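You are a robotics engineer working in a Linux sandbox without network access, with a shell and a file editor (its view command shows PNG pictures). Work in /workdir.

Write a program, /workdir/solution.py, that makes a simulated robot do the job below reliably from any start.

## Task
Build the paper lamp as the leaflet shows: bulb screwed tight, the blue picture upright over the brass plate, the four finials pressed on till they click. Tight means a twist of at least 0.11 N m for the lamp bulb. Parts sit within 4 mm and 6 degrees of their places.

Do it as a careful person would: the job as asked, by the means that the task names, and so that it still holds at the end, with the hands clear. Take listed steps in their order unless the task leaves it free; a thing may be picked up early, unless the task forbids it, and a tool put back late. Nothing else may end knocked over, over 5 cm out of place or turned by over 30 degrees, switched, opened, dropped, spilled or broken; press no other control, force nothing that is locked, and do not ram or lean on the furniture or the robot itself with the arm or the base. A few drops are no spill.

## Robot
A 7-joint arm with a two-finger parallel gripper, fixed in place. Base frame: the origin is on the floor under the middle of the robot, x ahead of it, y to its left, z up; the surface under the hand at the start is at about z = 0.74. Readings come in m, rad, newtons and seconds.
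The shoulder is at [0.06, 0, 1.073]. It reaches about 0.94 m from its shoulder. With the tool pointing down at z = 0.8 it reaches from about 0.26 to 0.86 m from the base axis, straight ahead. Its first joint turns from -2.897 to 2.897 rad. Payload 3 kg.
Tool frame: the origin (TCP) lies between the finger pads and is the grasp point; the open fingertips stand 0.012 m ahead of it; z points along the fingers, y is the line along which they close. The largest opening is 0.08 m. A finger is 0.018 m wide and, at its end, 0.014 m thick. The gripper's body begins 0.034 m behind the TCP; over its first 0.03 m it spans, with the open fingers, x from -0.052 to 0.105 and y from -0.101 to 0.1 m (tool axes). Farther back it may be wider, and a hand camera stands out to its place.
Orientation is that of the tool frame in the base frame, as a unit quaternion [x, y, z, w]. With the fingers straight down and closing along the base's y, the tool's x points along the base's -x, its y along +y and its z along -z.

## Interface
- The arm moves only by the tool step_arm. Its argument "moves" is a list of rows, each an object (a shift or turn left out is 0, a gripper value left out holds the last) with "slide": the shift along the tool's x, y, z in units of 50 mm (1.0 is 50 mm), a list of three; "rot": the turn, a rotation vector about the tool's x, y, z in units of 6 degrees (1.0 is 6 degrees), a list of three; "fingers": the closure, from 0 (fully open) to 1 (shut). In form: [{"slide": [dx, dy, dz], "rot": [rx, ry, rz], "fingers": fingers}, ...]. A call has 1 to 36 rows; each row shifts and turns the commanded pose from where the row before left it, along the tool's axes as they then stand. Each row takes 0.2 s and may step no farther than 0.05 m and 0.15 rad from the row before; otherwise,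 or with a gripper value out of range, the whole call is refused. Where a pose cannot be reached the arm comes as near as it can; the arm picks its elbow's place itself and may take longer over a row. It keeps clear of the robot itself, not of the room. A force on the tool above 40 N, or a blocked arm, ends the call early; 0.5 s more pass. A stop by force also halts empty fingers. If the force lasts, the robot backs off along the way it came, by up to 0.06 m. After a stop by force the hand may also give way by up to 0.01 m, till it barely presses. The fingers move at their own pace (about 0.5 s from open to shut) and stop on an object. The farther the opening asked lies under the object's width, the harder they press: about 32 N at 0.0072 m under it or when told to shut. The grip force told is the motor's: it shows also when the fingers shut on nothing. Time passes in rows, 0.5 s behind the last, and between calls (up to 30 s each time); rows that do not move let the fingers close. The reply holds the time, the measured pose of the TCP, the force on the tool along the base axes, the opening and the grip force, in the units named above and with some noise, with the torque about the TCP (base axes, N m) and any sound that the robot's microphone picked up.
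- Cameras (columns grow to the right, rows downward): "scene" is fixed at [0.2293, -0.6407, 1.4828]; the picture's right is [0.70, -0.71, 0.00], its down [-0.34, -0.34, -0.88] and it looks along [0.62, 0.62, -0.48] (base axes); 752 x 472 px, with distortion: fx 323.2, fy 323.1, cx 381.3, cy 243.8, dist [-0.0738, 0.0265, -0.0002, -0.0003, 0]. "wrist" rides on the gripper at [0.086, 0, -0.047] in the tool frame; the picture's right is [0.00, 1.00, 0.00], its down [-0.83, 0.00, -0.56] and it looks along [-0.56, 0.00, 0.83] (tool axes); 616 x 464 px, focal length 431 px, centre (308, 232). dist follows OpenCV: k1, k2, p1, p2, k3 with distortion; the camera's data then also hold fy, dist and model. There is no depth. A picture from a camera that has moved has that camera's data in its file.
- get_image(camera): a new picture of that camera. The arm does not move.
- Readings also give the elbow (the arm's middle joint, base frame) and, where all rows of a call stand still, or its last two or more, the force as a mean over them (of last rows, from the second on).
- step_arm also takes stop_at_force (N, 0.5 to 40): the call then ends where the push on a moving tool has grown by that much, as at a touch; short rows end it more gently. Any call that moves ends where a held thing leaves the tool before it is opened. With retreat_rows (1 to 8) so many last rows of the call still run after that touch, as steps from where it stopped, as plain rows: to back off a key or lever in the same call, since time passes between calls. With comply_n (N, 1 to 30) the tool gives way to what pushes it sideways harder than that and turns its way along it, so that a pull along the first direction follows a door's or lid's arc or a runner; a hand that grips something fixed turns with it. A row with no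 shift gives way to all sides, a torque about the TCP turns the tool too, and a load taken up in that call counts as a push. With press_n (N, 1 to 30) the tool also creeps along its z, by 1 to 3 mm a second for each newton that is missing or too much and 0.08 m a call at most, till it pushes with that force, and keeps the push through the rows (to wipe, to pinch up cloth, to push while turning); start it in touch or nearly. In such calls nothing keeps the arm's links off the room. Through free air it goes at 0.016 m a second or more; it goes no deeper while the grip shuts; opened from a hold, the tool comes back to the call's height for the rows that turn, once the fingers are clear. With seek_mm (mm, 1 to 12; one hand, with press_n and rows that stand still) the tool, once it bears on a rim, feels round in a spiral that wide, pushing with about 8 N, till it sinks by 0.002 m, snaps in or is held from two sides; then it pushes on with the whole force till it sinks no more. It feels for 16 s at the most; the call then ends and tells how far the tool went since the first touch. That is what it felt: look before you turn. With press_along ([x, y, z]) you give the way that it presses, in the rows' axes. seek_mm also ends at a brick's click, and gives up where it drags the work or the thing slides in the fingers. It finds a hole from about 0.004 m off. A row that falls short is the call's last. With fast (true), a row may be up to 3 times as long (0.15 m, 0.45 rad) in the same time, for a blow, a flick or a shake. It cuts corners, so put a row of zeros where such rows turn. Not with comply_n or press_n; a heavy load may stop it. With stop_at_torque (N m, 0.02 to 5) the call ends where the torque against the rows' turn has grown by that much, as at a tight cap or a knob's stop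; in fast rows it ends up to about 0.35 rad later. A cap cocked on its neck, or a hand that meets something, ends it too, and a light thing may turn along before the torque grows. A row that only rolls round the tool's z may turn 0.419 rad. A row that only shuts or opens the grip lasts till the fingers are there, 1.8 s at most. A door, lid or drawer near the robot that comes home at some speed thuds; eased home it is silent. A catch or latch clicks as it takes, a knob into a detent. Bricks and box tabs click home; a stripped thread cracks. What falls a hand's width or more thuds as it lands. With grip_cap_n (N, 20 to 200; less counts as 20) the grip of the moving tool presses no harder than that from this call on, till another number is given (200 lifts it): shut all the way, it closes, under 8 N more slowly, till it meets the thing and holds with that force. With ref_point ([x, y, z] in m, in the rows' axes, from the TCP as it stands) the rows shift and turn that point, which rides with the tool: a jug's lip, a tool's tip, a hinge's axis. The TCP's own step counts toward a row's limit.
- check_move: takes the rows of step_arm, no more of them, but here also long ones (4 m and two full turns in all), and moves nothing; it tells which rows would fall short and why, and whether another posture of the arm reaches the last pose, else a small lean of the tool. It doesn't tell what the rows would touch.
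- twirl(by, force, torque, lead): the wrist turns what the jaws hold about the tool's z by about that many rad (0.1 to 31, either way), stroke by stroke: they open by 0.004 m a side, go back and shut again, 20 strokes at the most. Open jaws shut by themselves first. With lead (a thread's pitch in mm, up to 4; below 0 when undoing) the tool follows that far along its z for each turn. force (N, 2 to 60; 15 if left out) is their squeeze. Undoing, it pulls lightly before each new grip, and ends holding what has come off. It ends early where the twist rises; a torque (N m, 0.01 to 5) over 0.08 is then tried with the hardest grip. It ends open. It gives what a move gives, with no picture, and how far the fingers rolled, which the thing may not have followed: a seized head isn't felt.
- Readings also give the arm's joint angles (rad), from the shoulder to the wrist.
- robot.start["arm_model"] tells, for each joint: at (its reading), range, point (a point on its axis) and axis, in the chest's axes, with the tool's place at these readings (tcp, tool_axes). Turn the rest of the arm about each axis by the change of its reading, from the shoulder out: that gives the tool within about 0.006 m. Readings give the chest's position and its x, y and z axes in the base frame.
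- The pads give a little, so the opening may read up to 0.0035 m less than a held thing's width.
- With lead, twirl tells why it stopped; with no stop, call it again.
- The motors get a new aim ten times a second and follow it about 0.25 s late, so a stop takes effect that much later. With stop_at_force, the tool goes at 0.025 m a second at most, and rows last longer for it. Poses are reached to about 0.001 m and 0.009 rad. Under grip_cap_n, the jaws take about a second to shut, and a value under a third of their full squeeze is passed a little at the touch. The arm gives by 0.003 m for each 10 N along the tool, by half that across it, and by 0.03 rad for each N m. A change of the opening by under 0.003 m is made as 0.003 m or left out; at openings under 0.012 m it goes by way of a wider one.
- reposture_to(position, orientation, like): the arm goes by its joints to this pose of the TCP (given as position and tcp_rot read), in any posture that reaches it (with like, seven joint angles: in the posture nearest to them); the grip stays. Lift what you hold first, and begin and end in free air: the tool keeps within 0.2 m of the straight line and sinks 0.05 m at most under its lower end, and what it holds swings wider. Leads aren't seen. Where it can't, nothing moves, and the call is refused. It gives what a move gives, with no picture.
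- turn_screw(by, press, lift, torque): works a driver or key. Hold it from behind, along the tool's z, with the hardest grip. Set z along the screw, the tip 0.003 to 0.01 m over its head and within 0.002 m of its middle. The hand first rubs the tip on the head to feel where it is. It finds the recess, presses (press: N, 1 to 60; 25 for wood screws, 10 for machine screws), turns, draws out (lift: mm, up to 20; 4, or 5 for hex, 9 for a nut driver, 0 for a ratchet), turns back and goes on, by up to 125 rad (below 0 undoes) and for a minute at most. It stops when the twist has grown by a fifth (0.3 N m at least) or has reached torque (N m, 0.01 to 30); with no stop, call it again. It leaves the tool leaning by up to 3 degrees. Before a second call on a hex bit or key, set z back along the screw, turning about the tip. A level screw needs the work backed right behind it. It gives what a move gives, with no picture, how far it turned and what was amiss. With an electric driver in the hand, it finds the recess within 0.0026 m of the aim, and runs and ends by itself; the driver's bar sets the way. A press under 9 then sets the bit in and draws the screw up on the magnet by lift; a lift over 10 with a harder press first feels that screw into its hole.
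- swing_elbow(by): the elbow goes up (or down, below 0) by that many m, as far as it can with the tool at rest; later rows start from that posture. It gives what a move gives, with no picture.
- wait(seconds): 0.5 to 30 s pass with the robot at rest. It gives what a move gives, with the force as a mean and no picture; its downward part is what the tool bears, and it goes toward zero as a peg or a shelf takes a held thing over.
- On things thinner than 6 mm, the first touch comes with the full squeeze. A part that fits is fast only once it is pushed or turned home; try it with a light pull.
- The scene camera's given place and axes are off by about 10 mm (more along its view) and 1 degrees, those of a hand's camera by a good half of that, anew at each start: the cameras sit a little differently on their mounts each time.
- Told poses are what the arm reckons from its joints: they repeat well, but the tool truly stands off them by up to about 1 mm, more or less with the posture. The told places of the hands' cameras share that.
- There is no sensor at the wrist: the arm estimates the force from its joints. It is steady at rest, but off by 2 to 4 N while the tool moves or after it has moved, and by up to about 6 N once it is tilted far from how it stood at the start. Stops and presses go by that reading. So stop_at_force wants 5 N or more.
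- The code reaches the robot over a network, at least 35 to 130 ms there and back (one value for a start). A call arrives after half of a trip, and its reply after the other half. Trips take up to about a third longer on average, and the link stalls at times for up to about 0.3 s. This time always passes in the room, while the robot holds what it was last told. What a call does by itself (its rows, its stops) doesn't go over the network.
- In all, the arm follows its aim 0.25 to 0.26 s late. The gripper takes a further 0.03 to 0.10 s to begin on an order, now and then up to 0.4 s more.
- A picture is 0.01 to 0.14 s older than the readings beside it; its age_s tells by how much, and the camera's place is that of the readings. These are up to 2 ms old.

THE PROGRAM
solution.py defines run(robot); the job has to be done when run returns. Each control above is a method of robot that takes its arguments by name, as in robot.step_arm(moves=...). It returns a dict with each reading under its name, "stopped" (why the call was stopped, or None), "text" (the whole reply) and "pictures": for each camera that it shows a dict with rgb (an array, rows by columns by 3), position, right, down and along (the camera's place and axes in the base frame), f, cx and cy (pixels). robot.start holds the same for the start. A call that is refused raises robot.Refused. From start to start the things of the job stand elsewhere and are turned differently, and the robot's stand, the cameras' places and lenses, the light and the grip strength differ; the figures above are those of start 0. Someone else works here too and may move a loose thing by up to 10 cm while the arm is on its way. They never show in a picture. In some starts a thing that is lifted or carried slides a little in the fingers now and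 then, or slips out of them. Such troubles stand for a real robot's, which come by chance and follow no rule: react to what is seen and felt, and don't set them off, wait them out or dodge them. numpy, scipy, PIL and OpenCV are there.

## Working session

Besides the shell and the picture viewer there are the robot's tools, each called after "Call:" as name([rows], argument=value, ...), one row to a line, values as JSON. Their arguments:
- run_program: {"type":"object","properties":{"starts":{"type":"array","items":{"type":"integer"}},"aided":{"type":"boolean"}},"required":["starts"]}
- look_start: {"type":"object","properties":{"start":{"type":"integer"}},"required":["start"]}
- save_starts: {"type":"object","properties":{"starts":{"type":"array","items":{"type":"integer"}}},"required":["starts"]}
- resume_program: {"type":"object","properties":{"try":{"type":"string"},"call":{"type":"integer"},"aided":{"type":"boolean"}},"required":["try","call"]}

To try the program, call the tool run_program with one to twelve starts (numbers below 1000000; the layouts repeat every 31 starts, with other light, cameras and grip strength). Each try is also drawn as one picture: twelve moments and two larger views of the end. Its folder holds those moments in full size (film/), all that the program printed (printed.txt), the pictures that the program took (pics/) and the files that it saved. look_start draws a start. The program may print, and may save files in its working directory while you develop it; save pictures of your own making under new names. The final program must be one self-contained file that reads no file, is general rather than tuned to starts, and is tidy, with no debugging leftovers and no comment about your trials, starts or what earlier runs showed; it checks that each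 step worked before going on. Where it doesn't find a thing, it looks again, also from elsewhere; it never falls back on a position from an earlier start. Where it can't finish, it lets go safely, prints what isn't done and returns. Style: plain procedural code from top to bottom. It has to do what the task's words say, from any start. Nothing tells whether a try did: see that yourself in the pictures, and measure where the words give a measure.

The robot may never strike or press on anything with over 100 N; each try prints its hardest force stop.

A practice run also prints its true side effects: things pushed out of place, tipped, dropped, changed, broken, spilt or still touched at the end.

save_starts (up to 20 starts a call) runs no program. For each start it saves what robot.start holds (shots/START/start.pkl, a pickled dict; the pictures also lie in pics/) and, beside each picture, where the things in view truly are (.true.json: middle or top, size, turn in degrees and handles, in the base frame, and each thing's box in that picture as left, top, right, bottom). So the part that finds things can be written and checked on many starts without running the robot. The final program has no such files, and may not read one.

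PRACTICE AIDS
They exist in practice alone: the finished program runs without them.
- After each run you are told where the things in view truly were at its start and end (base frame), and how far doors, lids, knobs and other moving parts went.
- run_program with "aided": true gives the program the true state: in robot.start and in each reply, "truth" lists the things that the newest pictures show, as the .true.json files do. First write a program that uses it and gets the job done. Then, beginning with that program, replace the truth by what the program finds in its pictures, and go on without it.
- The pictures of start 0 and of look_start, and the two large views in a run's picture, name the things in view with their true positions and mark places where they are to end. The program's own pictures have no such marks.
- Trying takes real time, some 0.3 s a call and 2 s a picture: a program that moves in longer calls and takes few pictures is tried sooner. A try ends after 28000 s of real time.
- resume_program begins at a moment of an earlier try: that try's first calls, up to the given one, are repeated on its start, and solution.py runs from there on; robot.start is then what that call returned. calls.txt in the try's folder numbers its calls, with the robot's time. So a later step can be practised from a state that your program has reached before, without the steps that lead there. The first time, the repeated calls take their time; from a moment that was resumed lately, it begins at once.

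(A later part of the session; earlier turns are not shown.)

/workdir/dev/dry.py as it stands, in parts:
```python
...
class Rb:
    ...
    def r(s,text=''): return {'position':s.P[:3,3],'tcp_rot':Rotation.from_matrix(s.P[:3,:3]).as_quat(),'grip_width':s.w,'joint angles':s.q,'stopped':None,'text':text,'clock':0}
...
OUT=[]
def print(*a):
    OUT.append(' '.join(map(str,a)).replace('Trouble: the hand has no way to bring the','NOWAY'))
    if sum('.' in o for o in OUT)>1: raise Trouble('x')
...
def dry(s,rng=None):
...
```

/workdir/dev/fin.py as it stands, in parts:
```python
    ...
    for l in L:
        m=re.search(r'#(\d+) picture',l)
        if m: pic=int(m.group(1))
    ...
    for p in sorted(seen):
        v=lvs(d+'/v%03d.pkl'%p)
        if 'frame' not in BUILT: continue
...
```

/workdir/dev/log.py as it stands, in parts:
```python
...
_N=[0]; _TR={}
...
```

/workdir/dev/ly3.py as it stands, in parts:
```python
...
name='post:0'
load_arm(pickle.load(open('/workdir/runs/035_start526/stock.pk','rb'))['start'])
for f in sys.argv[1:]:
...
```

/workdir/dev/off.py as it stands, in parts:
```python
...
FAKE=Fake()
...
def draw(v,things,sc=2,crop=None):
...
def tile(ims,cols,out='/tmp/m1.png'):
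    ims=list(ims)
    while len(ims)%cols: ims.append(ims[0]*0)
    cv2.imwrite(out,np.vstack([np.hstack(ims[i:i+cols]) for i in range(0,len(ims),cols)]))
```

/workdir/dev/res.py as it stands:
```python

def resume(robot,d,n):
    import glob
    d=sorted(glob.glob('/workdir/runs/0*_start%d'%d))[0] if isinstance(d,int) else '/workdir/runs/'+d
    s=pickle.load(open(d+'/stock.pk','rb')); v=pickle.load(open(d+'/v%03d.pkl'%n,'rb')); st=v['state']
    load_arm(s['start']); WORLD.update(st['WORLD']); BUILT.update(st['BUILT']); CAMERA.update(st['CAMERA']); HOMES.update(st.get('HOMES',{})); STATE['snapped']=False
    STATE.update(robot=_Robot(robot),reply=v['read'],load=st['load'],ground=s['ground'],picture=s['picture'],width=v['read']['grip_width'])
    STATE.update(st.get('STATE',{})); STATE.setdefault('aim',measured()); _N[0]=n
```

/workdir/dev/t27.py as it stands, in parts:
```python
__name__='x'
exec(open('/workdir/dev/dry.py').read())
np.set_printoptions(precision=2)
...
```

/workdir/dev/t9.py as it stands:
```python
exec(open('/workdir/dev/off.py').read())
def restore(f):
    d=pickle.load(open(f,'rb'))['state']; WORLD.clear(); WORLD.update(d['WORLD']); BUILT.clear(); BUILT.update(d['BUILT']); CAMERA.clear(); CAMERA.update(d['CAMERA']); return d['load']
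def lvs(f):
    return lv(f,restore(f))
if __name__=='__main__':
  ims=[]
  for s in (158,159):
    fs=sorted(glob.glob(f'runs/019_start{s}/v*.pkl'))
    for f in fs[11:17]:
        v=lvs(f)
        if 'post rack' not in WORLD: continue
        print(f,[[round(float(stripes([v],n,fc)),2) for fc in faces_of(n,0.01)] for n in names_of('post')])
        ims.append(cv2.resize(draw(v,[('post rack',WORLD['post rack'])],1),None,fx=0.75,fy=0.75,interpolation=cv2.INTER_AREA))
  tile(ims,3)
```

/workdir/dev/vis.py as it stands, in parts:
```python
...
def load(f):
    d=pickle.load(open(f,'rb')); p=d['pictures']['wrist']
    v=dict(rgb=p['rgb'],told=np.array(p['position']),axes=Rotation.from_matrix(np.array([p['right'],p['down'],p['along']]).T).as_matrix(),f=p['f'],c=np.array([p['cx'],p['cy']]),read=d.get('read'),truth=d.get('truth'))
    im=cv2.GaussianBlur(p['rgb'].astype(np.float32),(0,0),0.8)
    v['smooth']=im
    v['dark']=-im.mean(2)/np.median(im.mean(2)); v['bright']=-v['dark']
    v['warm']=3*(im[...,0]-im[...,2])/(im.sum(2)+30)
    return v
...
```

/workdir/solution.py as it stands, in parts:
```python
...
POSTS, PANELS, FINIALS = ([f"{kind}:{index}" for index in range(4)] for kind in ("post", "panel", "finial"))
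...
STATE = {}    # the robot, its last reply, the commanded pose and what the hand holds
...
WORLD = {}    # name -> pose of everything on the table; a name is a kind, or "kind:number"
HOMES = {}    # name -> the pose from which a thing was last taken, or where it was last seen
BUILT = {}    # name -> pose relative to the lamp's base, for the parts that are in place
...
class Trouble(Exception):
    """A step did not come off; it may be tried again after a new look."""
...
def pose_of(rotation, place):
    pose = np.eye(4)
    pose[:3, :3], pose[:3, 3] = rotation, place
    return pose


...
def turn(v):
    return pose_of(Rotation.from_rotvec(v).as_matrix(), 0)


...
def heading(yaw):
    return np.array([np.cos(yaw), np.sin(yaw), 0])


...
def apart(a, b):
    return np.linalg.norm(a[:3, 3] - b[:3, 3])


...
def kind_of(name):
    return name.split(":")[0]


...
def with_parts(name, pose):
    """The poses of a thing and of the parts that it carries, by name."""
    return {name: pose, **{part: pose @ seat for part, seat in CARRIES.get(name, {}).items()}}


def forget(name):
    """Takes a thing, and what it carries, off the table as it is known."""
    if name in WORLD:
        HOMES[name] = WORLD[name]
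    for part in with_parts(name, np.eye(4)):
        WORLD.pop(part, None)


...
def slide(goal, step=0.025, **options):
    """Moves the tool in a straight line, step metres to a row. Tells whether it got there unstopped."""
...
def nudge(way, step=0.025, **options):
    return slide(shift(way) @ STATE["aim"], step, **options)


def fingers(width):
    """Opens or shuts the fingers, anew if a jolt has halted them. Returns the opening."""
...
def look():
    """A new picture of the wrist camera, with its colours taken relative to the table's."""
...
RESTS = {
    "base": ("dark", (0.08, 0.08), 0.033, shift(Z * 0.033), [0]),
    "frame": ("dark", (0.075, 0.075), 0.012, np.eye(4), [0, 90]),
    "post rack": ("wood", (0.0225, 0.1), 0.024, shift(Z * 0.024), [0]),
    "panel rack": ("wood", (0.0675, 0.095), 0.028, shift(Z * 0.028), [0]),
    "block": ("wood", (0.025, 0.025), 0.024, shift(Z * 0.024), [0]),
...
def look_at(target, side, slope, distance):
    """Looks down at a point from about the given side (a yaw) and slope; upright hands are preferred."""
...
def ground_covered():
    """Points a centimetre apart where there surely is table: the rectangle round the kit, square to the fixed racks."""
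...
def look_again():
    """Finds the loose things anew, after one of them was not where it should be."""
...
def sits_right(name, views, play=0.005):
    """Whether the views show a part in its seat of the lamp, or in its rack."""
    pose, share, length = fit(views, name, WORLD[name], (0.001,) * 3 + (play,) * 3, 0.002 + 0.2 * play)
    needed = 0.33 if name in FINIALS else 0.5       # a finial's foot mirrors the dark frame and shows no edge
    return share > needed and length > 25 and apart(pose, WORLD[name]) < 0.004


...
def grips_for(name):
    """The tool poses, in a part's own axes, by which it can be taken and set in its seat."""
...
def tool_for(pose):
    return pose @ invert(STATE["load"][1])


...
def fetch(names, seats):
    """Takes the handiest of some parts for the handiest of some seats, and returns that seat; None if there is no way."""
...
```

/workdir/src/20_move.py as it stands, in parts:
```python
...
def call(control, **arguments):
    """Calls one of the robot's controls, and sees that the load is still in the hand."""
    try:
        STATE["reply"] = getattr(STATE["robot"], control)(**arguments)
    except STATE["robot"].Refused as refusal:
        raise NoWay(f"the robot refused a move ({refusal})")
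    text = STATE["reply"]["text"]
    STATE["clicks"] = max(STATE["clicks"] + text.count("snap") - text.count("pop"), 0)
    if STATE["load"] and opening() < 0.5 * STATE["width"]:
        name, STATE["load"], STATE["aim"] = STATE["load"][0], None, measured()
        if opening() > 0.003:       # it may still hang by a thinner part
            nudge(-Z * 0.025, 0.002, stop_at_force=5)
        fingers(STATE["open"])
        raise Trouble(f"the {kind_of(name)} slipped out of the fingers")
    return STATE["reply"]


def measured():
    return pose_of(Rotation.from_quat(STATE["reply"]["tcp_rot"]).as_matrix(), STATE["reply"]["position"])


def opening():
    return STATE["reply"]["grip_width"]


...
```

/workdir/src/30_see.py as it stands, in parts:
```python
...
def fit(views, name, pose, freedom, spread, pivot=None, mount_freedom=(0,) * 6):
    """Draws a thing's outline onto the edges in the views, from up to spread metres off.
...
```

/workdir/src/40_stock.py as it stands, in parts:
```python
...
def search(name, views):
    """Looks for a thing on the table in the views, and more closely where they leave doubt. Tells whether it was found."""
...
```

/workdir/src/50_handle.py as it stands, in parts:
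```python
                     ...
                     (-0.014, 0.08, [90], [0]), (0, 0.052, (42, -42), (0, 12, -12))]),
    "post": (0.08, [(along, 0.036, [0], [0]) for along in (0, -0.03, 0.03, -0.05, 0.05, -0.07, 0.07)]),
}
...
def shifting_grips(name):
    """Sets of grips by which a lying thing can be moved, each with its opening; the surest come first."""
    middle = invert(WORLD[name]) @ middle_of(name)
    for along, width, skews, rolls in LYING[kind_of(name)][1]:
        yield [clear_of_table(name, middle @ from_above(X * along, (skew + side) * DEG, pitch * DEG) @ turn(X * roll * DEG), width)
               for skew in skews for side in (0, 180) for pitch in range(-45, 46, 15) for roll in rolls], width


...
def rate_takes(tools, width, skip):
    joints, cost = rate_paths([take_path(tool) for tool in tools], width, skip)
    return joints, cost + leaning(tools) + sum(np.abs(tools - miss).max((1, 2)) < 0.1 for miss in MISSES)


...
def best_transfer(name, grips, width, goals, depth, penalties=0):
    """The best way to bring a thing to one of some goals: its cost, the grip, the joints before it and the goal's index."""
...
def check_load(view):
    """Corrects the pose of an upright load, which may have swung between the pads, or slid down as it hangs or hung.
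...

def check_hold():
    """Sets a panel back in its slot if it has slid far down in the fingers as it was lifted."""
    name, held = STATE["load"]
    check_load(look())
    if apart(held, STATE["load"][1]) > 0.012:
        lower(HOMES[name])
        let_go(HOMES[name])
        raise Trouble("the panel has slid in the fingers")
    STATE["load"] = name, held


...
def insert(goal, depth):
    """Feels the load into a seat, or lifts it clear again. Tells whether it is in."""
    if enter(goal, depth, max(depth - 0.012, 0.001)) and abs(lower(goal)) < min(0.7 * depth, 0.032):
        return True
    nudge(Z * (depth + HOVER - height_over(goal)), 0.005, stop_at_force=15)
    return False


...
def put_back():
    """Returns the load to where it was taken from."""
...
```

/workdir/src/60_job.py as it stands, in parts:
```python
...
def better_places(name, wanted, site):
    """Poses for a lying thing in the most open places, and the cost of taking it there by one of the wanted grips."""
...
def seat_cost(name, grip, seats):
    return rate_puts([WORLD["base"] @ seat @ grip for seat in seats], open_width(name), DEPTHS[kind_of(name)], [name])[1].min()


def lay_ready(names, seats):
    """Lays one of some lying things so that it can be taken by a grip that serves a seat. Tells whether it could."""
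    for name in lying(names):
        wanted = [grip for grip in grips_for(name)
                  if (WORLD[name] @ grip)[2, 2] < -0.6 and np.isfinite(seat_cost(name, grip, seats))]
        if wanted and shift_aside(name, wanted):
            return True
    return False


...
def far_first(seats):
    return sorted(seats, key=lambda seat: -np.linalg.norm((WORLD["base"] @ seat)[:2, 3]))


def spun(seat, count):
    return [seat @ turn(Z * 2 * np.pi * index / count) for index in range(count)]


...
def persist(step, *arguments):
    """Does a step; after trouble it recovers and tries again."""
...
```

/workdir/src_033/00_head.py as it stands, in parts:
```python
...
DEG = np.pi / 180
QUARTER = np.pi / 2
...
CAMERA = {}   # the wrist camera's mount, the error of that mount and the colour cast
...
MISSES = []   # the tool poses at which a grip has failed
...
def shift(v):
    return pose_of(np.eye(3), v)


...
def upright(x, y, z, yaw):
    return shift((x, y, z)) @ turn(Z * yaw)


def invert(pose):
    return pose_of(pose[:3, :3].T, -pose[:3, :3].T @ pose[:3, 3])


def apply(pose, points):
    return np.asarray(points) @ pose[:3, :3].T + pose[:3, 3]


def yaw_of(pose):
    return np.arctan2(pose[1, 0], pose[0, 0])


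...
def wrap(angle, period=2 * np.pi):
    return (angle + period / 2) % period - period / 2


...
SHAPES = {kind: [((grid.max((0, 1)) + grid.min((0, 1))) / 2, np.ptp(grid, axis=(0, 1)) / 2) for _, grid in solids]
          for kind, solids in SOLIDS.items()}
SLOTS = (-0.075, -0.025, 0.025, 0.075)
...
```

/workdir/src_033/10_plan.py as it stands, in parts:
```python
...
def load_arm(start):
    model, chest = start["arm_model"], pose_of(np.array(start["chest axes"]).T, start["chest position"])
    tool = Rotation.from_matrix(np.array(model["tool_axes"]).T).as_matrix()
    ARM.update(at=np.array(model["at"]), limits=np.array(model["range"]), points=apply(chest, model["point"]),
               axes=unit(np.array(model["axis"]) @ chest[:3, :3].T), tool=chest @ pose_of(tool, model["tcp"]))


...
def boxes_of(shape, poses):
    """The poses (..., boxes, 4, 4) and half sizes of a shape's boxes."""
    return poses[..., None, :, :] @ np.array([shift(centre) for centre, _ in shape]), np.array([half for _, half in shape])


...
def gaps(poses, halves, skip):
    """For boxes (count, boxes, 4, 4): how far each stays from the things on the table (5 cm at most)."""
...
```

Call:
resume_program(try="035_start526", call=111, aided=true)

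```text
start 526: the program ran to its end; ended at 293 s after 12 calls; force stops 0; side effects: an post4 is still touched; picture: runs/039_start526/film.png
truly, at the start (base frame, m): paper lamp base middle [0.611, 0.192, 0.767], turned 21.0 degrees; lamp post middle [0.75, 0.465, 0.847], turned 0.0 degrees; lamp post middle [0.75, 0.415, 0.847], turned -90.0 degrees; lamp post middle [0.75, 0.365, 0.847], turned 90.0 degrees; lamp post middle [0.75, 0.315, 0.847], turned 180.0 degrees; white lattice panel middle [0.763, -0.17, 0.825], turned -90.0 degrees; white lattice panel middle [0.713, -0.17, 0.825], turned -90.0 degrees; white lattice panel middle [0.667, -0.17, 0.825], turned -90.0 degrees; blue picture panel middle [0.613, -0.17, 0.825], turned -90.0 degrees; lamp top frame middle [0.614, 0.449, 0.769], turned 51.0 degrees; lamp bulb middle [0.654, 0.006, 0.755], turned 78.0 degrees; brass finial middle [0.831, 0.171, 0.749], turned -7.0 degrees; brass finial middle [0.465, -0.039, 0.749], turned -60.0 degrees; brass finial middle [0.477, 0.282, 0.749], turned 71.0 degrees; brass finial middle [0.588, -0.037, 0.749], turned 143.0 degrees
truly, at the end (base frame, m): paper lamp base middle [0.611, 0.192, 0.767], turned 21.0 degrees; lamp post middle [0.75, 0.465, 0.847], turned 0.0 degrees; lamp post middle [0.75, 0.415, 0.847], turned -90.0 degrees; lamp post middle [0.75, 0.365, 0.847], turned 90.0 degrees; lamp post middle [0.749, 0.317, 0.887], turned 177.0 degrees; white lattice panel middle [0.763, -0.17, 0.825], turned -90.0 degrees; white lattice panel middle [0.713, -0.17, 0.825], turned -90.0 degrees; white lattice panel middle [0.667, -0.17, 0.825], turned -90.0 degrees; blue picture panel middle [0.613, -0.17, 0.825], turned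 -90.0 degrees; lamp top frame middle [0.614, 0.449, 0.769], turned 51.0 degrees; lamp bulb middle [0.611, 0.192, 0.807], turned 91.0 degrees; brass finial middle [0.538, -0.138, 0.749], turned 75.0 degrees; brass finial middle [0.465, -0.039, 0.749], turned -60.0 degrees; brass finial middle [0.477, 0.282, 0.749], turned 71.0 degrees; brass finial middle [0.588, -0.037, 0.749], turned 143.0 degrees; paper lamp leaflet middle [1.014, 0.189, 0.873], turned -91.0 degrees
284 0 [{'name': 'lamp post', 'centre': [0.749, 0.317, 0.887], 'size': [0.02, 0.02, 0.199], 'yaw': 177.0, 'tilt': 2, 'foot_top_z': [0.787, 0.987]}] [750.3 314.8 993.1] 0.0062
287 0.014 [{'name': 'lamp post', 'centre': [0.763, 0.317, 0.887], 'size': [0.02, 0.02, 0.199], 'yaw': 177.0, 'tilt': 2, 'foot_top_z': [0.787, 0.987]}] [764.7 314.5 993.6] 0.0062
290 0.035 [{'name': 'lamp post', 'centre': [0.784, 0.317, 0.887], 'size': [0.02, 0.02, 0.199], 'yaw': 177.0, 'tilt': 2, 'foot_top_z': [0.787, 0.987]}] [785.8 315.  993.7] 0.0062
292 0 [{'name': 'lamp post', 'centre': [0.749, 0.317, 0.887], 'size': [0.02, 0.02, 0.199], 'yaw': 177.0, 'tilt': 2, 'foot_top_z': [0.787, 0.987]}] [750.6 314.3 993.6] 0.0062
```

```bash
cd /workdir && cat > dev/hang.py <<'E'
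__name__='x'
exec(open('/workdir/dev/t9.py').read())
np.set_printoptions(precision=1)
ims=[]
for f in sorted(glob.glob(f'/workdir/runs/{sys.argv[1]}/v*.pkl')):
    v=lvs(f); 
    if not v['load']: continue
    name,held=v['load']; tool=v['tool']; T=FAKE.d['truth']; T=T['things'] if isinstance(T,dict) else T
    t=min(T,key=lambda t:np.linalg.norm(apply(tool@held,Z*0.0835)-t['centre'])); R=[]
    level=upright(*apply(tool,Z*0.01),np.arctan2(-tool[0,1],tool[1,1]))
    for s in np.arange(-0.009,0.01,0.003):
        R.append(fit([v],name,shift(Z*s)@tool@held,(0.002,0.0003,0.002,0.03,0.03,0.05),0.008,level))
    for p,sh,ln in sorted(R,key=lambda r:-r[1])[:2]:
        print(f[-8:],'%.2f %d'%(sh,ln),'e-t',(apply(p,Z*0.0835)-t['centre'])*1000,'foot',apply(p,-Z*0.016)*1000,'peg',apply(invert(tool)@p,Z*0.18)*1000,'tilt %.1f/%d yaw %.1f'%(np.arccos(p[2,2])/DEG,t['tilt'],wrap(yaw_of(p)-t['yaw']*DEG,QUARTER)/DEG))
    p=max(R,key=lambda r:r[1])[0]
    ims.append(draw(v,[(name,p)],2)[150:928,470:770])
tile(ims,len(ims))
E
python3 dev/hang.py 039_start526
```

```text
v114.pkl 0.91 344 e-t [ 0.3 -3.   5.2] foot [747.7 311.2 792.8] peg [-2.8  0.1  4.3] tilt 1.9/2 yaw 1.7
v114.pkl 0.89 323 e-t [ 0.5 -3.4  8.9] foot [747.9 309.8 796.5] peg [-3.4 -0.   0.6] tilt 2.4/2 yaw 0.9
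v117.pkl 0.95 278 e-t [ 1.1 -3.2  1.6] foot [762.7 312.  789.1] peg [-2.1  0.2  8.1] tilt 1.3/2 yaw -1.5
v117.pkl 0.95 277 e-t [ 1.1 -3.8  2.4] foot [762.8 311.8 790. ] peg [-1.1  0.2  7.3] tilt 1.1/2 yaw -1.9
v120.pkl 0.93 318 e-t [ 0.9 -2.5  1.7] foot [783.5 312.6 789.3] peg [-2.5  0.3  8.2] tilt 1.4/2 yaw -0.6
v120.pkl 0.93 319 e-t [ 0.9 -2.   0.8] foot [783.5 312.9 788.3] peg [-3.2  0.2  9.2] tilt 1.5/2 yaw -0.6
v123.pkl 0.95 371 e-t [ 0.8 -3.3  2.8] foot [748.2 311.6 790.4] peg [-2.5  0.1  6.9] tilt 1.5/2 yaw 1.3
v123.pkl 0.94 375 e-t [ 0.9 -2.8  0.4] foot [748.4 312.5 787.9] peg [-2.6  0.1  9.3] tilt 1.3/2 yaw 0.5
```

View /tmp/m1.png

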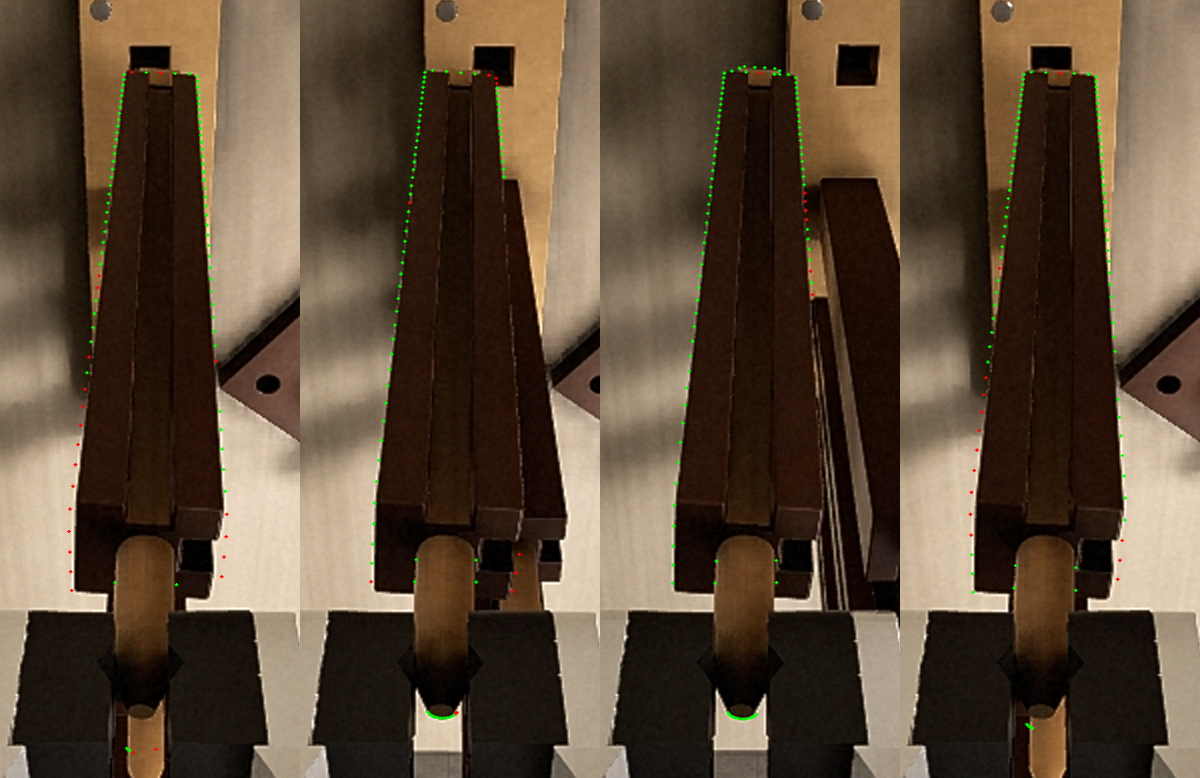

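```bash
cd /workdir && python3 - <<'E'
import sys
sys.path.insert(0,'/workdir/dev'); from ed import *
sub('src/20_move.py','''        name, STATE["load"], STATE["aim"] = STATE["load"][0], None, measured()
        if opening() > 0.003:       # it may still hang by a thinner part
''','''        (name, held), STATE["load"], STATE["aim"] = STATE["load"], None, measured()
        if opening() > 0.003 and name in POSTS:
            STATE.update(load=(name, held @ shift(-Z * 0.03)), width=opening())
            raise Trouble("the post has slid down to its peg")
        if opening() > 0.003:       # it may still hang by a thinner part
''')
sub('src/50_handle.py','''def check_hold():
''','''def check_hang(view):
    """Corrects the pose of a post that hangs by its peg, and may do so askew."""
    (name, held), tool = STATE["load"], view["tool"]
    level = upright(*apply(tool, Z * 0.01), np.arctan2(-tool[0, 1], tool[1, 1]))
    fits = [fit([view], name, shift(Z * way) @ tool @ held, (0.003, 0.0003, 0.002, 0.03, 0.03, 0.03), 0.008, level)
            for way in np.linspace(-0.009, 0.009, 7)]
    STATE["load"] = name, invert(tool) @ max(fits, key=lambda result: result[1])[0]


def check_hold():
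''')
sub('src/50_handle.py','''        check_load(look())
        if not insert(home, depth):
''','''        if name in POSTS and opening() < 0.01:
            check_hang(look())
        else:
            check_load(look())
        if not insert(home, depth):
''')
sub('src/50_handle.py','''[(along, 0.036, [0], [0]) for along in (0, -0.03, 0.03, -0.05, 0.05, -0.07, 0.07)]''','''[(along / 1000, 0.036, [0], (0, 10, -10, 20, -20)) for along in (0, -20, 20, -35, 35, -50, 50, -70, 70)]''')
E
cat > /tmp/x.py <<'E'

def run(robot):
    p=np.array(robot.start['position'])
    d,n,call,name=[c for c in (('035_start526',106,111,'post:0',(0.75,0.315)),('020_start173',176,186,'post:1',(0.7,0.465)),('024_start186',122,126,'post:2',(0.7,0.265))) if np.linalg.norm(p[:2]-c[4])<0.01][0][:4]
    resume(robot,d,n); STATE.setdefault('clicks',0); STATE['attempt']=0
    home=WORLD[name]; forget(name); print(home,list(WORLD))
    STATE['reply']=robot.start; STATE['aim']=measured(); _N[0]=call
    pose=home.copy(); pose[2,3]=measured()[2,3]-(0.152 if d[:3]=='035' else 0.155)
    STATE.update(load=(name,invert(measured())@pose),width=0.0197,open=0.036)
    try: call_=globals()['call']('wait',seconds=0.5)
    except Trouble as t: print(t)
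    put_back()
    print('back',sits_right(name,look_at(apply(home,Z*0.08),np.pi,70*DEG,0.33),0.015))
E
cat src/*.py dev/log.py dev/res.py /tmp/x.py > solution.py
```

```text
(no output)
```

Call:
resume_program(try="035_start526", call=111)

```text
start 526: the program ran to its end; ended at 309 s after 17 calls; force stops 0; side effects: none; picture: runs/040_start526/film.png
truly, at the start (base frame, m): paper lamp base middle [0.611, 0.192, 0.767], turned 21.0 degrees; lamp post middle [0.75, 0.465, 0.847], turned 0.0 degrees; lamp post middle [0.75, 0.415, 0.847], turned -90.0 degrees; lamp post middle [0.75, 0.365, 0.847], turned 90.0 degrees; lamp post middle [0.75, 0.315, 0.847], turned 180.0 degrees; white lattice panel middle [0.763, -0.17, 0.825], turned -90.0 degrees; white lattice panel middle [0.713, -0.17, 0.825], turned -90.0 degrees; white lattice panel middle [0.667, -0.17, 0.825], turned -90.0 degrees; blue picture panel middle [0.613, -0.17, 0.825], turned -90.0 degrees; lamp top frame middle [0.614, 0.449, 0.769], turned 51.0 degrees; lamp bulb middle [0.654, 0.006, 0.755], turned 78.0 degrees; brass finial middle [0.831, 0.171, 0.749], turned -7.0 degrees; brass finial middle [0.465, -0.039, 0.749], turned -60.0 degrees; brass finial middle [0.477, 0.282, 0.749], turned 71.0 degrees; brass finial middle [0.588, -0.037, 0.749], turned 143.0 degrees
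truly, at the end (base frame, m): paper lamp base middle [0.611, 0.192, 0.767], turned 21.0 degrees; lamp post middle [0.75, 0.465, 0.847], turned 0.0 degrees; lamp post middle [0.75, 0.415, 0.847], turned -90.0 degrees; lamp post middle [0.75, 0.365, 0.847], turned 90.0 degrees; lamp post middle [0.75, 0.315, 0.847], turned 177.0 degrees; white lattice panel middle [0.763, -0.17, 0.825], turned -90.0 degrees; white lattice panel middle [0.713, -0.17, 0.825], turned -90.0 degrees; white lattice panel middle [0.667, -0.17, 0.825], turned -90.0 degrees; blue picture panel middle [0.613, -0.17, 0.825], turned -90.0 degrees; lamp top frame middle [0.614, 0.449, 0.769], turned 51.0 degrees; lamp bulb middle [0.611, 0.192, 0.807], turned 91.0 degrees; brass finial middle [0.538, -0.138, 0.749], turned 75.0 degrees; brass finial middle [0.465, -0.039, 0.749], turned -60.0 degrees; brass finial middle [0.477, 0.282, 0.749], turned 71.0 degrees; brass finial middle [0.588, -0.037, 0.749], turned 143.0 degrees; paper lamp leaflet middle [1.014, 0.189, 0.873], turned -91.0 degrees
275 [[-1.   -0.    0.    0.75]
 [ 0.   -1.   -0.    0.31]
 [ 0.   -0.    1.    0.76]
 [ 0.    0.    0.    1.  ]] ['table', 'base', 'leaflet', 'frame', 'panel rack', 'panel:0', 'panel:1', 'panel:2', 'panel:3', 'post rack', 'post:1', 'post:2', 'post:3', 'block', 'finial:1', 'finial:2', 'finial:3', 'finial:0', 'bulb']
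283 the post has slid down to its peg
308 back True
```

Call:
resume_program(try="020_start173", call=186)

```text
start 173: the program ran to its end; ended at 397 s after 16 calls; force stops 0; side effects: none; picture: runs/041_start173/film.png
truly, at the start (base frame, m): paper lamp base middle [0.532, 0.285, 0.767], turned 166.0 degrees; lamp post middle [0.7, 0.515, 0.847], turned 0.0 degrees; lamp post middle [0.7, 0.465, 0.847], turned -90.0 degrees; lamp post middle [0.7, 0.415, 0.847], turned 90.0 degrees; lamp post middle [0.7, 0.365, 0.847], turned 180.0 degrees; white lattice panel middle [0.713, -0.12, 0.825], turned -90.0 degrees; white lattice panel middle [0.663, -0.12, 0.825], turned -90.0 degrees; white lattice panel middle [0.617, -0.12, 0.825], turned -90.0 degrees; blue picture panel middle [0.563, -0.12, 0.825], turned -90.0 degrees; lamp top frame middle [0.498, 0.554, 0.769], turned 143.0 degrees; lamp bulb middle [0.62, 0.141, 0.755], turned 157.0 degrees; brass finial middle [0.505, -0.058, 0.749], turned 168.0 degrees; brass finial middle [0.65, 0.449, 0.749], turned 157.0 degrees; brass finial middle [0.533, 0.106, 0.749], turned 45.0 degrees; brass finial middle [0.702, 0.303, 0.749], turned -10.0 degrees
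truly, at the end (base frame, m): paper lamp base middle [0.532, 0.285, 0.767], turned 165.0 degrees; lamp post middle [0.7, 0.515, 0.847], turned 0.0 degrees; lamp post middle [0.7, 0.465, 0.847], turned -91.0 degrees; lamp post middle [0.574, 0.211, 0.857], turned 75.0 degrees; lamp post middle [0.606, 0.327, 0.857], turned 165.0 degrees; white lattice panel middle [0.713, -0.12, 0.825], turned -90.0 degrees; white lattice panel middle [0.663, -0.12, 0.825], turned -90.0 degrees; white lattice panel middle [0.617, -0.12, 0.825], turned -90.0 degrees; blue picture panel middle [0.563, -0.12, 0.825], turned -90.0 degrees; lamp top frame middle [0.498, 0.554, 0.769], turned 143.0 degrees; lamp bulb middle [0.532, 0.285, 0.807], turned 88.0 degrees; brass finial middle [0.505, -0.058, 0.749], turned 168.0 degrees; brass finial middle [0.444, 0.449, 0.749], turned -87.0 degrees; brass finial middle [0.533, 0.106, 0.749], turned 45.0 degrees; brass finial middle [0.703, 0.092, 0.749], turned -95.0 degrees
356 [[ 0.    1.   -0.    0.7 ]
 [-1.    0.   -0.    0.47]
 [-0.    0.    1.    0.76]
 [ 0.    0.    0.    1.  ]] ['table', 'base', 'leaflet', 'frame', 'panel rack', 'panel:0', 'panel:1', 'panel:2', 'panel:3', 'post rack', 'post:0', 'block', 'finial:0', 'finial:3', 'finial:1', 'finial:2', 'bulb', 'post:3']
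374 the post has slid down to its peg
397 back True
```

Call:
resume_program(try="024_start186", call=126)

```text
start 186: the program ran to its end; ended at 325 s after 25 calls; force stops 0; side effects: none; picture: runs/042_start186/film.png
truly, at the start (base frame, m): paper lamp base middle [0.605, -0.013, 0.767], turned 91.0 degrees; lamp post middle [0.7, 0.365, 0.847], turned 0.0 degrees; lamp post middle [0.7, 0.315, 0.847], turned -90.0 degrees; lamp post middle [0.7, 0.265, 0.847], turned 90.0 degrees; lamp post middle [0.7, 0.215, 0.847], turned 180.0 degrees; white lattice panel middle [0.713, -0.27, 0.825], turned -90.0 degrees; white lattice panel middle [0.663, -0.27, 0.825], turned -90.0 degrees; white lattice panel middle [0.617, -0.27, 0.825], turned -90.0 degrees; blue picture panel middle [0.563, -0.27, 0.825], turned -90.0 degrees; lamp top frame middle [0.549, 0.401, 0.769], turned -4.0 degrees; lamp bulb middle [0.487, -0.247, 0.755], turned -71.0 degrees; brass finial middle [0.454, 0.196, 0.749], turned -39.0 degrees; brass finial middle [0.567, 0.148, 0.749], turned 143.0 degrees; brass finial middle [0.68, 0.107, 0.749], turned -169.0 degrees; brass finial middle [0.488, -0.082, 0.749], turned -15.0 degrees
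truly, at the end (base frame, m): paper lamp base middle [0.605, -0.013, 0.767], turned 88.0 degrees; lamp post middle [0.7, 0.365, 0.847], turned 0.0 degrees; lamp post middle [0.7, 0.315, 0.847], turned -90.0 degrees; lamp post middle [0.7, 0.265, 0.847], turned 88.0 degrees; lamp post middle [0.7, 0.215, 0.847], turned 180.0 degrees; white lattice panel middle [0.713, -0.27, 0.825], turned -90.0 degrees; white lattice panel middle [0.663, -0.27, 0.825], turned -90.0 degrees; white lattice panel middle [0.617, -0.27, 0.825], turned -90.0 degrees; blue picture panel middle [0.563, -0.27, 0.825], turned -90.0 degrees; lamp top frame middle [0.549, 0.401, 0.769], turned -4.0 degrees; lamp bulb middle [0.605, -0.013, 0.807], turned 97.0 degrees; brass finial middle [0.454, 0.196, 0.749], turned -39.0 degrees; brass finial middle [0.567, 0.148, 0.749], turned 143.0 degrees; brass finial middle [0.602, 0.195, 0.749], turned -24.0 degrees; brass finial middle [0.521, 0.191, 0.749], turned -70.0 degrees; paper lamp leaflet middle [0.876, 0.007, 0.873], turned -104.0 degrees
280 [[ 0.   -1.    0.    0.7 ]
 [ 1.    0.   -0.    0.26]
 [ 0.    0.    1.    0.76]
 [ 0.    0.    0.    1.  ]] ['table', 'base', 'leaflet', 'frame', 'panel rack', 'panel:0', 'panel:1', 'panel:2', 'panel:3', 'post rack', 'post:0', 'post:1', 'post:3', 'block', 'finial:2', 'finial:3', 'finial:0', 'finial:1', 'bulb']
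287 the post has slid down to its peg
325 back True
```

```bash
cd /workdir && python3 - <<'E'
import sys
sys.path.insert(0,'/workdir/dev'); from ed import *
sub('src/60_job.py','''        wanted = [grip for grip in grips_for(name)
                  if (WORLD[name] @ grip)[2, 2] < -0.6 and np.isfinite(seat_cost(name, grip, seats))]
''','''        rest = RESTS[kind_of(name)][3]
        wanted = [grip for grip in grips_for(name) if (rest @ grip)[2, 2] < -0.6 and np.isfinite(seat_cost(name, grip, seats))]
''')
E
cat > /tmp/x.py <<'E'

def run(robot):
    p=np.array(robot.start['position'])
    d,n,call,name=[c for c in (('035_start526',106,113,'post:0',(0.75,0.315)),('020_start173',176,187,'post:1',(0.7,0.465))) if np.linalg.norm(p[:2]-c[4])<0.01][0][:4]
    resume(robot,d,n); STATE.setdefault('clicks',0); STATE['attempt']=0
    forget(name); STATE['load']=None
    STATE['reply']=robot.start; STATE['aim']=measured(); _N[0]=call
    if d[:3]=='020': BUILT['post:3']=invert(WORLD['base'])@WORLD['post:3']; print(list(BUILT)); STATE['ground']=ground_covered()
    corners=[turn(Z*side*QUARTER)@shift((-0.06,-0.06,0)) for side in range(4)]
    corners=[c for c in corners if all(apart(c,s)>0.01 for s in BUILT.values())]
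    look_again()
    try:
        for seat in far_first(corners): persist(mount_post,seat)
    except Trouble: pass
    print('end',list(BUILT))
E
cat src/*.py dev/log.py dev/res.py /tmp/x.py > solution.py; python3 - <<'E'
import pickle
s=pickle.load(open('/workdir/runs/020_start173/v176.pkl','rb'))['state']
print(list(s['BUILT']),s['load'][0] if s['load'] else None,{k:v[:3,3].round(3) for k,v in s['WORLD'].items() if 'post' in k})
E
```

```text
['bulb', 'post:3'] post:2 {'post rack': array([0.7  , 0.44 , 0.763]), 'post:0': array([0.7  , 0.515, 0.763]), 'post:1': array([0.7  , 0.465, 0.763]), 'post:3': array([0.606, 0.327, 0.773])}
```

Call:
resume_program(try="035_start526", call=113, aided=true)

```text
start 526: the program ran to its end; ended at 596 s after 219 calls; force stops 0; side effects: none; picture: runs/043_start526/film.png
truly, at the start (base frame, m): paper lamp base middle [0.611, 0.192, 0.767], turned 21.0 degrees; lamp post middle [0.75, 0.465, 0.847], turned 0.0 degrees; lamp post middle [0.75, 0.415, 0.847], turned -90.0 degrees; lamp post middle [0.75, 0.365, 0.847], turned 90.0 degrees; lamp post middle [0.75, 0.315, 0.847], turned 180.0 degrees; white lattice panel middle [0.763, -0.17, 0.825], turned -90.0 degrees; white lattice panel middle [0.713, -0.17, 0.825], turned -90.0 degrees; white lattice panel middle [0.667, -0.17, 0.825], turned -90.0 degrees; blue picture panel middle [0.613, -0.17, 0.825], turned -90.0 degrees; lamp top frame middle [0.614, 0.449, 0.769], turned 51.0 degrees; lamp bulb middle [0.654, 0.006, 0.755], turned 78.0 degrees; brass finial middle [0.831, 0.171, 0.749], turned -7.0 degrees; brass finial middle [0.465, -0.039, 0.749], turned -60.0 degrees; brass finial middle [0.477, 0.282, 0.749], turned 71.0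 degrees; brass finial middle [0.588, -0.037, 0.749], turned 143.0 degrees
truly, at the end (base frame, m): paper lamp base middle [0.611, 0.192, 0.767], turned 21.0 degrees; lamp post middle [0.577, 0.114, 0.857], turned 21.0 degrees; lamp post middle [0.646, 0.27, 0.857], turned -159.0 degrees; lamp post middle [0.689, 0.158, 0.857], turned 111.0 degrees; lamp post middle [0.827, 0.35, 0.763], turned 0.0 degrees; white lattice panel middle [0.763, -0.17, 0.825], turned -90.0 degrees; white lattice panel middle [0.713, -0.17, 0.825], turned -90.0 degrees; white lattice panel middle [0.667, -0.17, 0.825], turned -90.0 degrees; blue picture panel middle [0.613, -0.17, 0.825], turned -90.0 degrees; lamp top frame middle [0.614, 0.449, 0.769], turned 51.0 degrees; lamp bulb middle [0.611, 0.192, 0.807], turned 91.0 degrees; brass finial middle [0.465, -0.039, 0.749], turned -60.0 degrees; brass finial middle [0.477, 0.282, 0.749], turned 71.0 degrees; brass finial middle [0.588, -0.037, 0.749], turned 143.0 degrees
463 Trouble: a part is not to be seen.
491 Trouble: a part is not to be seen.
517 Trouble: a part is not to be seen.
544 Trouble: a part is not to be seen.
571 Trouble: a part is not to be seen.
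596 Trouble: a part is not to be seen.
596 end ['bulb', 'post:1', 'post:2', 'post:3']
```

```bash
cd /workdir && cat > dev/ly4.py <<'E'
__name__='x'
exec(open('/workdir/dev/t9.py').read())
np.set_printoptions(precision=2)
name='post:0'
load_arm(pickle.load(open('/workdir/runs/035_start526/stock.pk','rb'))['start'])
for f in sys.argv[1:]:
  v=lvs(f); st=pickle.load(open(f,'rb'))['state']; STATE.update(st['STATE']); STATE['attempt']=0
  print(f,[n for n in BUILT],WORLD[name][:3,3],WORLD[name][:3,2])
  slot = invert(WORLD["base"]) @ WORLD["post rack"] @ shift(Y * SLOTS[POSTS.index(name)]); seats=spun(slot,4)
  rest=RESTS['post'][3]
  wanted = [grip for grip in grips_for(name) if (rest @ grip)[2, 2] < -0.6 and np.isfinite(seat_cost(name, grip, seats))]
  print('wanted',len(wanted))
  if wanted:
    goals,costs=better_places(name,wanted,None); print('goals',np.isfinite(costs).sum(),(costs<5).sum())
  for grips,w in shifting_grips(name):
    c=rate_takes(WORLD[name]@grips,w,[name])[1]; n=np.isfinite(c).sum()
    print(n,end=' ')
    if n and wanted:
        g=np.array(grips)[np.argsort(c)[:8]]; print('(%.2f)'%best_transfer(name,g,w,goals,0,costs)[0],end=' ')
  print()
E
python3 dev/ly4.py $(grep -B1 "follow post rack\|follow base" runs/043_start526/log.txt | grep picture | sed 's/.*#\([0-9]*\).*/runs\/043_start526\/v\1.pkl/' | sed -n '2p;6p;10p;14p;15p')
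```

```text
runs/043_start526/v140.pkl ['bulb'] [0.76 0.31 0.78] [ 0.83  0.53 -0.17]
wanted 8
goals 29 20
0 0 0 0 0 0 0 0 0 
runs/043_start526/v173.pkl ['bulb', 'post:1'] [0.76 0.31 0.78] [ 0.83  0.53 -0.17]
wanted 7
goals 29 17
0 0 0 0 0 0 0 0 0 
runs/043_start526/v227.pkl ['bulb', 'post:1', 'post:2', 'post:3'] [0.76 0.31 0.78] [ 0.83  0.53 -0.17]
wanted 2
goals 29 1
0 1 (inf) 0 0 0 0 0 0 0 
runs/043_start526/v311.pkl ['bulb', 'post:1', 'post:2', 'post:3'] [0.76 0.31 0.78] [ 0.84  0.52 -0.17]
wanted 2
goals 29 2
0 1 (inf) 0 0 0 0 0 0 0 
runs/043_start526/v332.pkl ['bulb', 'post:1', 'post:2', 'post:3'] [0.76 0.31 0.78] [ 0.83  0.53 -0.17]
wanted 2
goals 30 2
0 1 (inf) 0 0 0 0 0 0 0 
```

```bash
cd /workdir && cat > dev/dryfall.py <<'E'
__name__='x'
exec(open('/workdir/dev/dry.py').read())
import re
find_grooves=lambda n:None
def gauge_post(g): pass
rng=np.random.default_rng(int(sys.argv[1]))
dirs=sorted(glob.glob('/workdir/runs/03[235]_start*'))
rng.shuffle(dirs)
for d in dirs[:int(sys.argv[2])]:
    L=open(d+'/log.txt').read(); i=L.index('TAKE post'); n=int(re.search(r'#(\d+) picture',L[i:]).group(1))
    st=pickle.load(open(d+'/stock.pk','rb')); load_arm(st['start']); s=pickle.load(open(d+'/v%03d.pkl'%n,'rb'))['state']
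    WORLD.clear(); BUILT.clear(); MISSES.clear(); STATE.clear(); OUT.clear(); WORLD.update(s['WORLD']); BUILT.update(s['BUILT']); CAMERA.update(s['CAMERA'])
    rb=Rb(st['start']); STATE.update(s['STATE']); STATE.update(robot=rb,reply=rb.r(),load=None,aim=rb.P,clicks=0,attempt=0)
    corners=far_first([turn(Z*side*QUARTER)@shift((-0.06,-0.06,0)) for side in range(4)])
    k=rng.integers(4)
    for seat in corners[:k]: persist(mount_post,seat)
    OUT.clear()
    name=rng.choice([p for p in POSTS if p not in BUILT]); home=WORLD.pop(name)
    for _ in range(200):
        yaw=rng.uniform(-np.pi,np.pi); pose=upright(*home[:2,3],0.7775,yaw)@turn(Y*100*DEG)@shift(Z*0.003)
        if gaps(*boxes_of(SHAPES['post'],pose[None]),('table','post rack')).min()>0: break
    WORLD[name]=pose; t=time.time()
    try:
        for seat in corners[k:]: persist(mount_post,seat)
        ok='ok'
    except Trouble: ok='FAILED'
    builtins.print(d[-3:],'built',k,name,'yaw %.0f'%(yaw/DEG),ok,'%.0fs'%(time.time()-t),' '.join(OUT)[:150],flush=True)
E
(python3 dev/dryfall.py 1 14 > /tmp/df1.txt 2>&1 &) ; timeout 560 python3 dev/dryfall.py 2 14 > /tmp/df2.txt 2>&1; cat /tmp/df1.txt /tmp/df2.txt
```

```text
471 built 1 post:0 yaw 81 FAILED 15s po3/15 po1/0 Trouble: a part is not to be seen. Trouble: a part is not to be seen.
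465 built 3 post:1 yaw 15 ok 7s po1/15 ->55 po1/0 po1/0
490 built 3 post:1 yaw 6 FAILED 8s po1/30 ->446 Trouble: a part is not to be seen. po1/18 ->0 Trouble: a part is not to be seen.
472 built 1 post:0 yaw 44 FAILED 16s po3/0 po1/15 Trouble: a part is not to be seen. Trouble: a part is not to be seen.
526 built 0 post:1 yaw 41 FAILED 15s po0/0 po2/15 po3/15 Trouble: a part is not to be seen. Trouble: a part is not to be seen.
468 built 3 post:0 yaw 150 ok 9s po0/18 ->324 po0/0 po0/30
496 built 1 post:0 yaw 10 ok 19s po3/15 po1/0 po0/30 ->405 po0/30 po0/0
479 built 3 post:3 yaw 51 FAILED 6s Trouble: a part is not to be seen. Trouble: a part is not to be seen.
477 built 1 post:2 yaw 33 ok 20s po0/0 po1/0 po2/30 ->164 Trouble: a part is not to be seen. po2/0 ->112 po2/0 po2/0
486 built 3 post:3 yaw -86 FAILED 3s Trouble: a part is not to be seen. Trouble: a part is not to be seen.
478 built 1 post:3 yaw 3 FAILED 14s po1/0 po2/0 Trouble: a part is not to be seen. Trouble: a part is not to be seen.
466 built 2 post:1 yaw -127 ok 4s po1/10 po1/30 po0/30
493 built 2 post:1 yaw -111 ok 6s po1/10 po1/0 po0/0
516 built 1 post:3 yaw -10 FAILED 13s po1/0 po2/15 Trouble: a part is not to be seen. Trouble: a part is not to be seen.
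523 built 3 post:0 yaw 70 FAILED 7s Trouble: a part is not to be seen. Trouble: a part is not to be seen.
476 built 2 post:2 yaw -142 ok 4s po2/10 po3/0 po2/0
471 built 3 post:1 yaw 65 FAILED 5s Trouble: a part is not to be seen. Trouble: a part is not to be seen.
468 built 0 post:1 yaw 52 FAILED 16s po3/0 po2/15 po0/30 Trouble: a part is not to be seen. Trouble: a part is not to be seen.
482 built 3 post:0 yaw -34 FAILED 6s Trouble: a part is not to be seen. Trouble: a part is not to be seen.
472 built 2 post:1 yaw 34 FAILED 8s po0/15 Trouble: a part is not to be seen. Trouble: a part is not to be seen.
498 built 1 post:2 yaw 41 FAILED 9s po0/0 po1/0 Trouble: a part is not to be seen. Trouble: a part is not to be seen.
514 built 0 post:3 yaw -1 FAILED 17s po0/0 po1/0 po2/15 Trouble: a part is not to be seen. Trouble: a part is not to be seen.
473 built 0 post:2 yaw -41 ok 20s po1/0 po0/0 po2/15 ->181 po2/0 po2/0 po3/0
496 built 2 post:3 yaw 33 ok 11s po1/0 po3/25 ->304 po3/0 po3/0
491 built 0 post:3 yaw -33 ok 18s po3/30 ->165 po2/0 po3/0 ->80 po3/0 po3/0 po1/0 po0/0
477 built 1 post:0 yaw 37 ok 20s po1/0 po0/15 ->289 po0/0 po2/0 po0/0
486 built 0 post:0 yaw -144 ok 7s po0/10 po0/0 po1/15 po2/30 po3/30
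```

```bash
cd /workdir && cat > /tmp/x.py <<'E'

def run(robot):
    resume(robot,'020_start173',176); STATE.setdefault('clicks',0); STATE['attempt']=0
    forget('post:1'); STATE['load']=None
    STATE['reply']=robot.start; STATE['aim']=measured(); _N[0]=187
    corners=[turn(Z*side*QUARTER)@shift((-0.06,-0.06,0)) for side in range(4)]
    BUILT['post:2']=min(corners,key=lambda c:np.linalg.norm((WORLD['base']@c)[:2,3]-(0.574,0.211))); WORLD.update(with_parts('base',WORLD['base'])); STATE['ground']=ground_covered()
    corners=[c for c in corners if all(apart(c,s)>0.01 for s in BUILT.values())]
    look_again()
    try:
        for seat in far_first(corners): persist(mount_post,seat)
    except Trouble: pass
    print('end',list(BUILT))
E
cat src/*.py dev/log.py dev/res.py /tmp/x.py > solution.py
```

```text
(no output)
```

Call:
resume_program(try="020_start173", call=187, aided=true)

```text
start 173: the program ran to its end; ended at 483 s after 71 calls; force stops 0; side effects: none; picture: runs/044_start173/film.png
truly, at the start (base frame, m): paper lamp base middle [0.532, 0.285, 0.767], turned 166.0 degrees; lamp post middle [0.7, 0.515, 0.847], turned 0.0 degrees; lamp post middle [0.7, 0.465, 0.847], turned -90.0 degrees; lamp post middle [0.7, 0.415, 0.847], turned 90.0 degrees; lamp post middle [0.7, 0.365, 0.847], turned 180.0 degrees; white lattice panel middle [0.713, -0.12, 0.825], turned -90.0 degrees; white lattice panel middle [0.663, -0.12, 0.825], turned -90.0 degrees; white lattice panel middle [0.617, -0.12, 0.825], turned -90.0 degrees; blue picture panel middle [0.563, -0.12, 0.825], turned -90.0 degrees; lamp top frame middle [0.498, 0.554, 0.769], turned 143.0 degrees; lamp bulb middle [0.62, 0.141, 0.755], turned 157.0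 degrees; brass finial middle [0.505, -0.058, 0.749], turned 168.0 degrees; brass finial middle [0.65, 0.449, 0.749], turned 157.0 degrees; brass finial middle [0.533, 0.106, 0.749], turned 45.0 degrees; brass finial middle [0.702, 0.303, 0.749], turned -10.0 degrees
truly, at the end (base frame, m): paper lamp base middle [0.532, 0.285, 0.767], turned 165.0 degrees; lamp post middle [0.458, 0.243, 0.857], turned -15.0 degrees; lamp post middle [0.49, 0.358, 0.857], turned -105.0 degrees; lamp post middle [0.574, 0.211, 0.857], turned 75.0 degrees; lamp post middle [0.606, 0.327, 0.857], turned 165.0 degrees; white lattice panel middle [0.713, -0.12, 0.825], turned -90.0 degrees; white lattice panel middle [0.663, -0.12, 0.825], turned -90.0 degrees; white lattice panel middle [0.617, -0.12, 0.825], turned -90.0 degrees; lamp top frame middle [0.498, 0.554, 0.769], turned 143.0 degrees; lamp bulb middle [0.532, 0.285, 0.807], turned 88.0 degrees; brass finial middle [0.444, 0.449, 0.749], turned -87.0 degrees; brass finial middle [0.533, 0.106, 0.749], turned 45.0 degrees; brass finial middle [0.703, 0.092, 0.749], turned -95.0 degrees
483 end ['bulb', 'post:3', 'post:2', 'post:1', 'post:0']
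```

```bash
cd /workdir && cat > /tmp/x.py <<'E'

def build():
    persist(take_stock); persist(mount_bulb)
    corners=far_first([turn(Z*side*QUARTER)@shift((-0.06,-0.06,0)) for side in range(4)])
    rng=np.random.default_rng(int(WORLD['base'][0,3]*1e6))
    k=rng.integers(0,3)
    for seat in corners[:k]: persist(mount_post,seat)
    fetch(POSTS,[corners[k]]); name=STATE['load'][0]; home=HOMES[name]
    for _ in range(300):
        yaw=rng.uniform(0,2*np.pi); pose=upright(*home[:2,3],0.7775,yaw)@turn(Y*100*DEG)
        if gaps(*boxes_of(SHAPES['post'],pose[None]),('table','post rack','frame')).min()>0.01 and np.cos(yaw)<0.3: break
    print('DROP',name,'yaw %.0f'%(yaw/DEG))
    goal=shift(home[:3,3]+heading(yaw)*0.013+Z*0.019)@turn(np.cross(Z,heading(yaw))*9*DEG)@pose_of(home[:3,:3],0)
    slide(tool_for(goal),0.005); STATE['load']=None; fingers(0.06); nudge(Z*0.06); call('wait',seconds=2)
    look_again()
    for seat in corners[k:]: persist(mount_post,seat)
    print('end',list(BUILT)); raise Trouble('x')
E
cat src/*.py dev/log.py /tmp/x.py > solution.py
```

```text
(no output)
```

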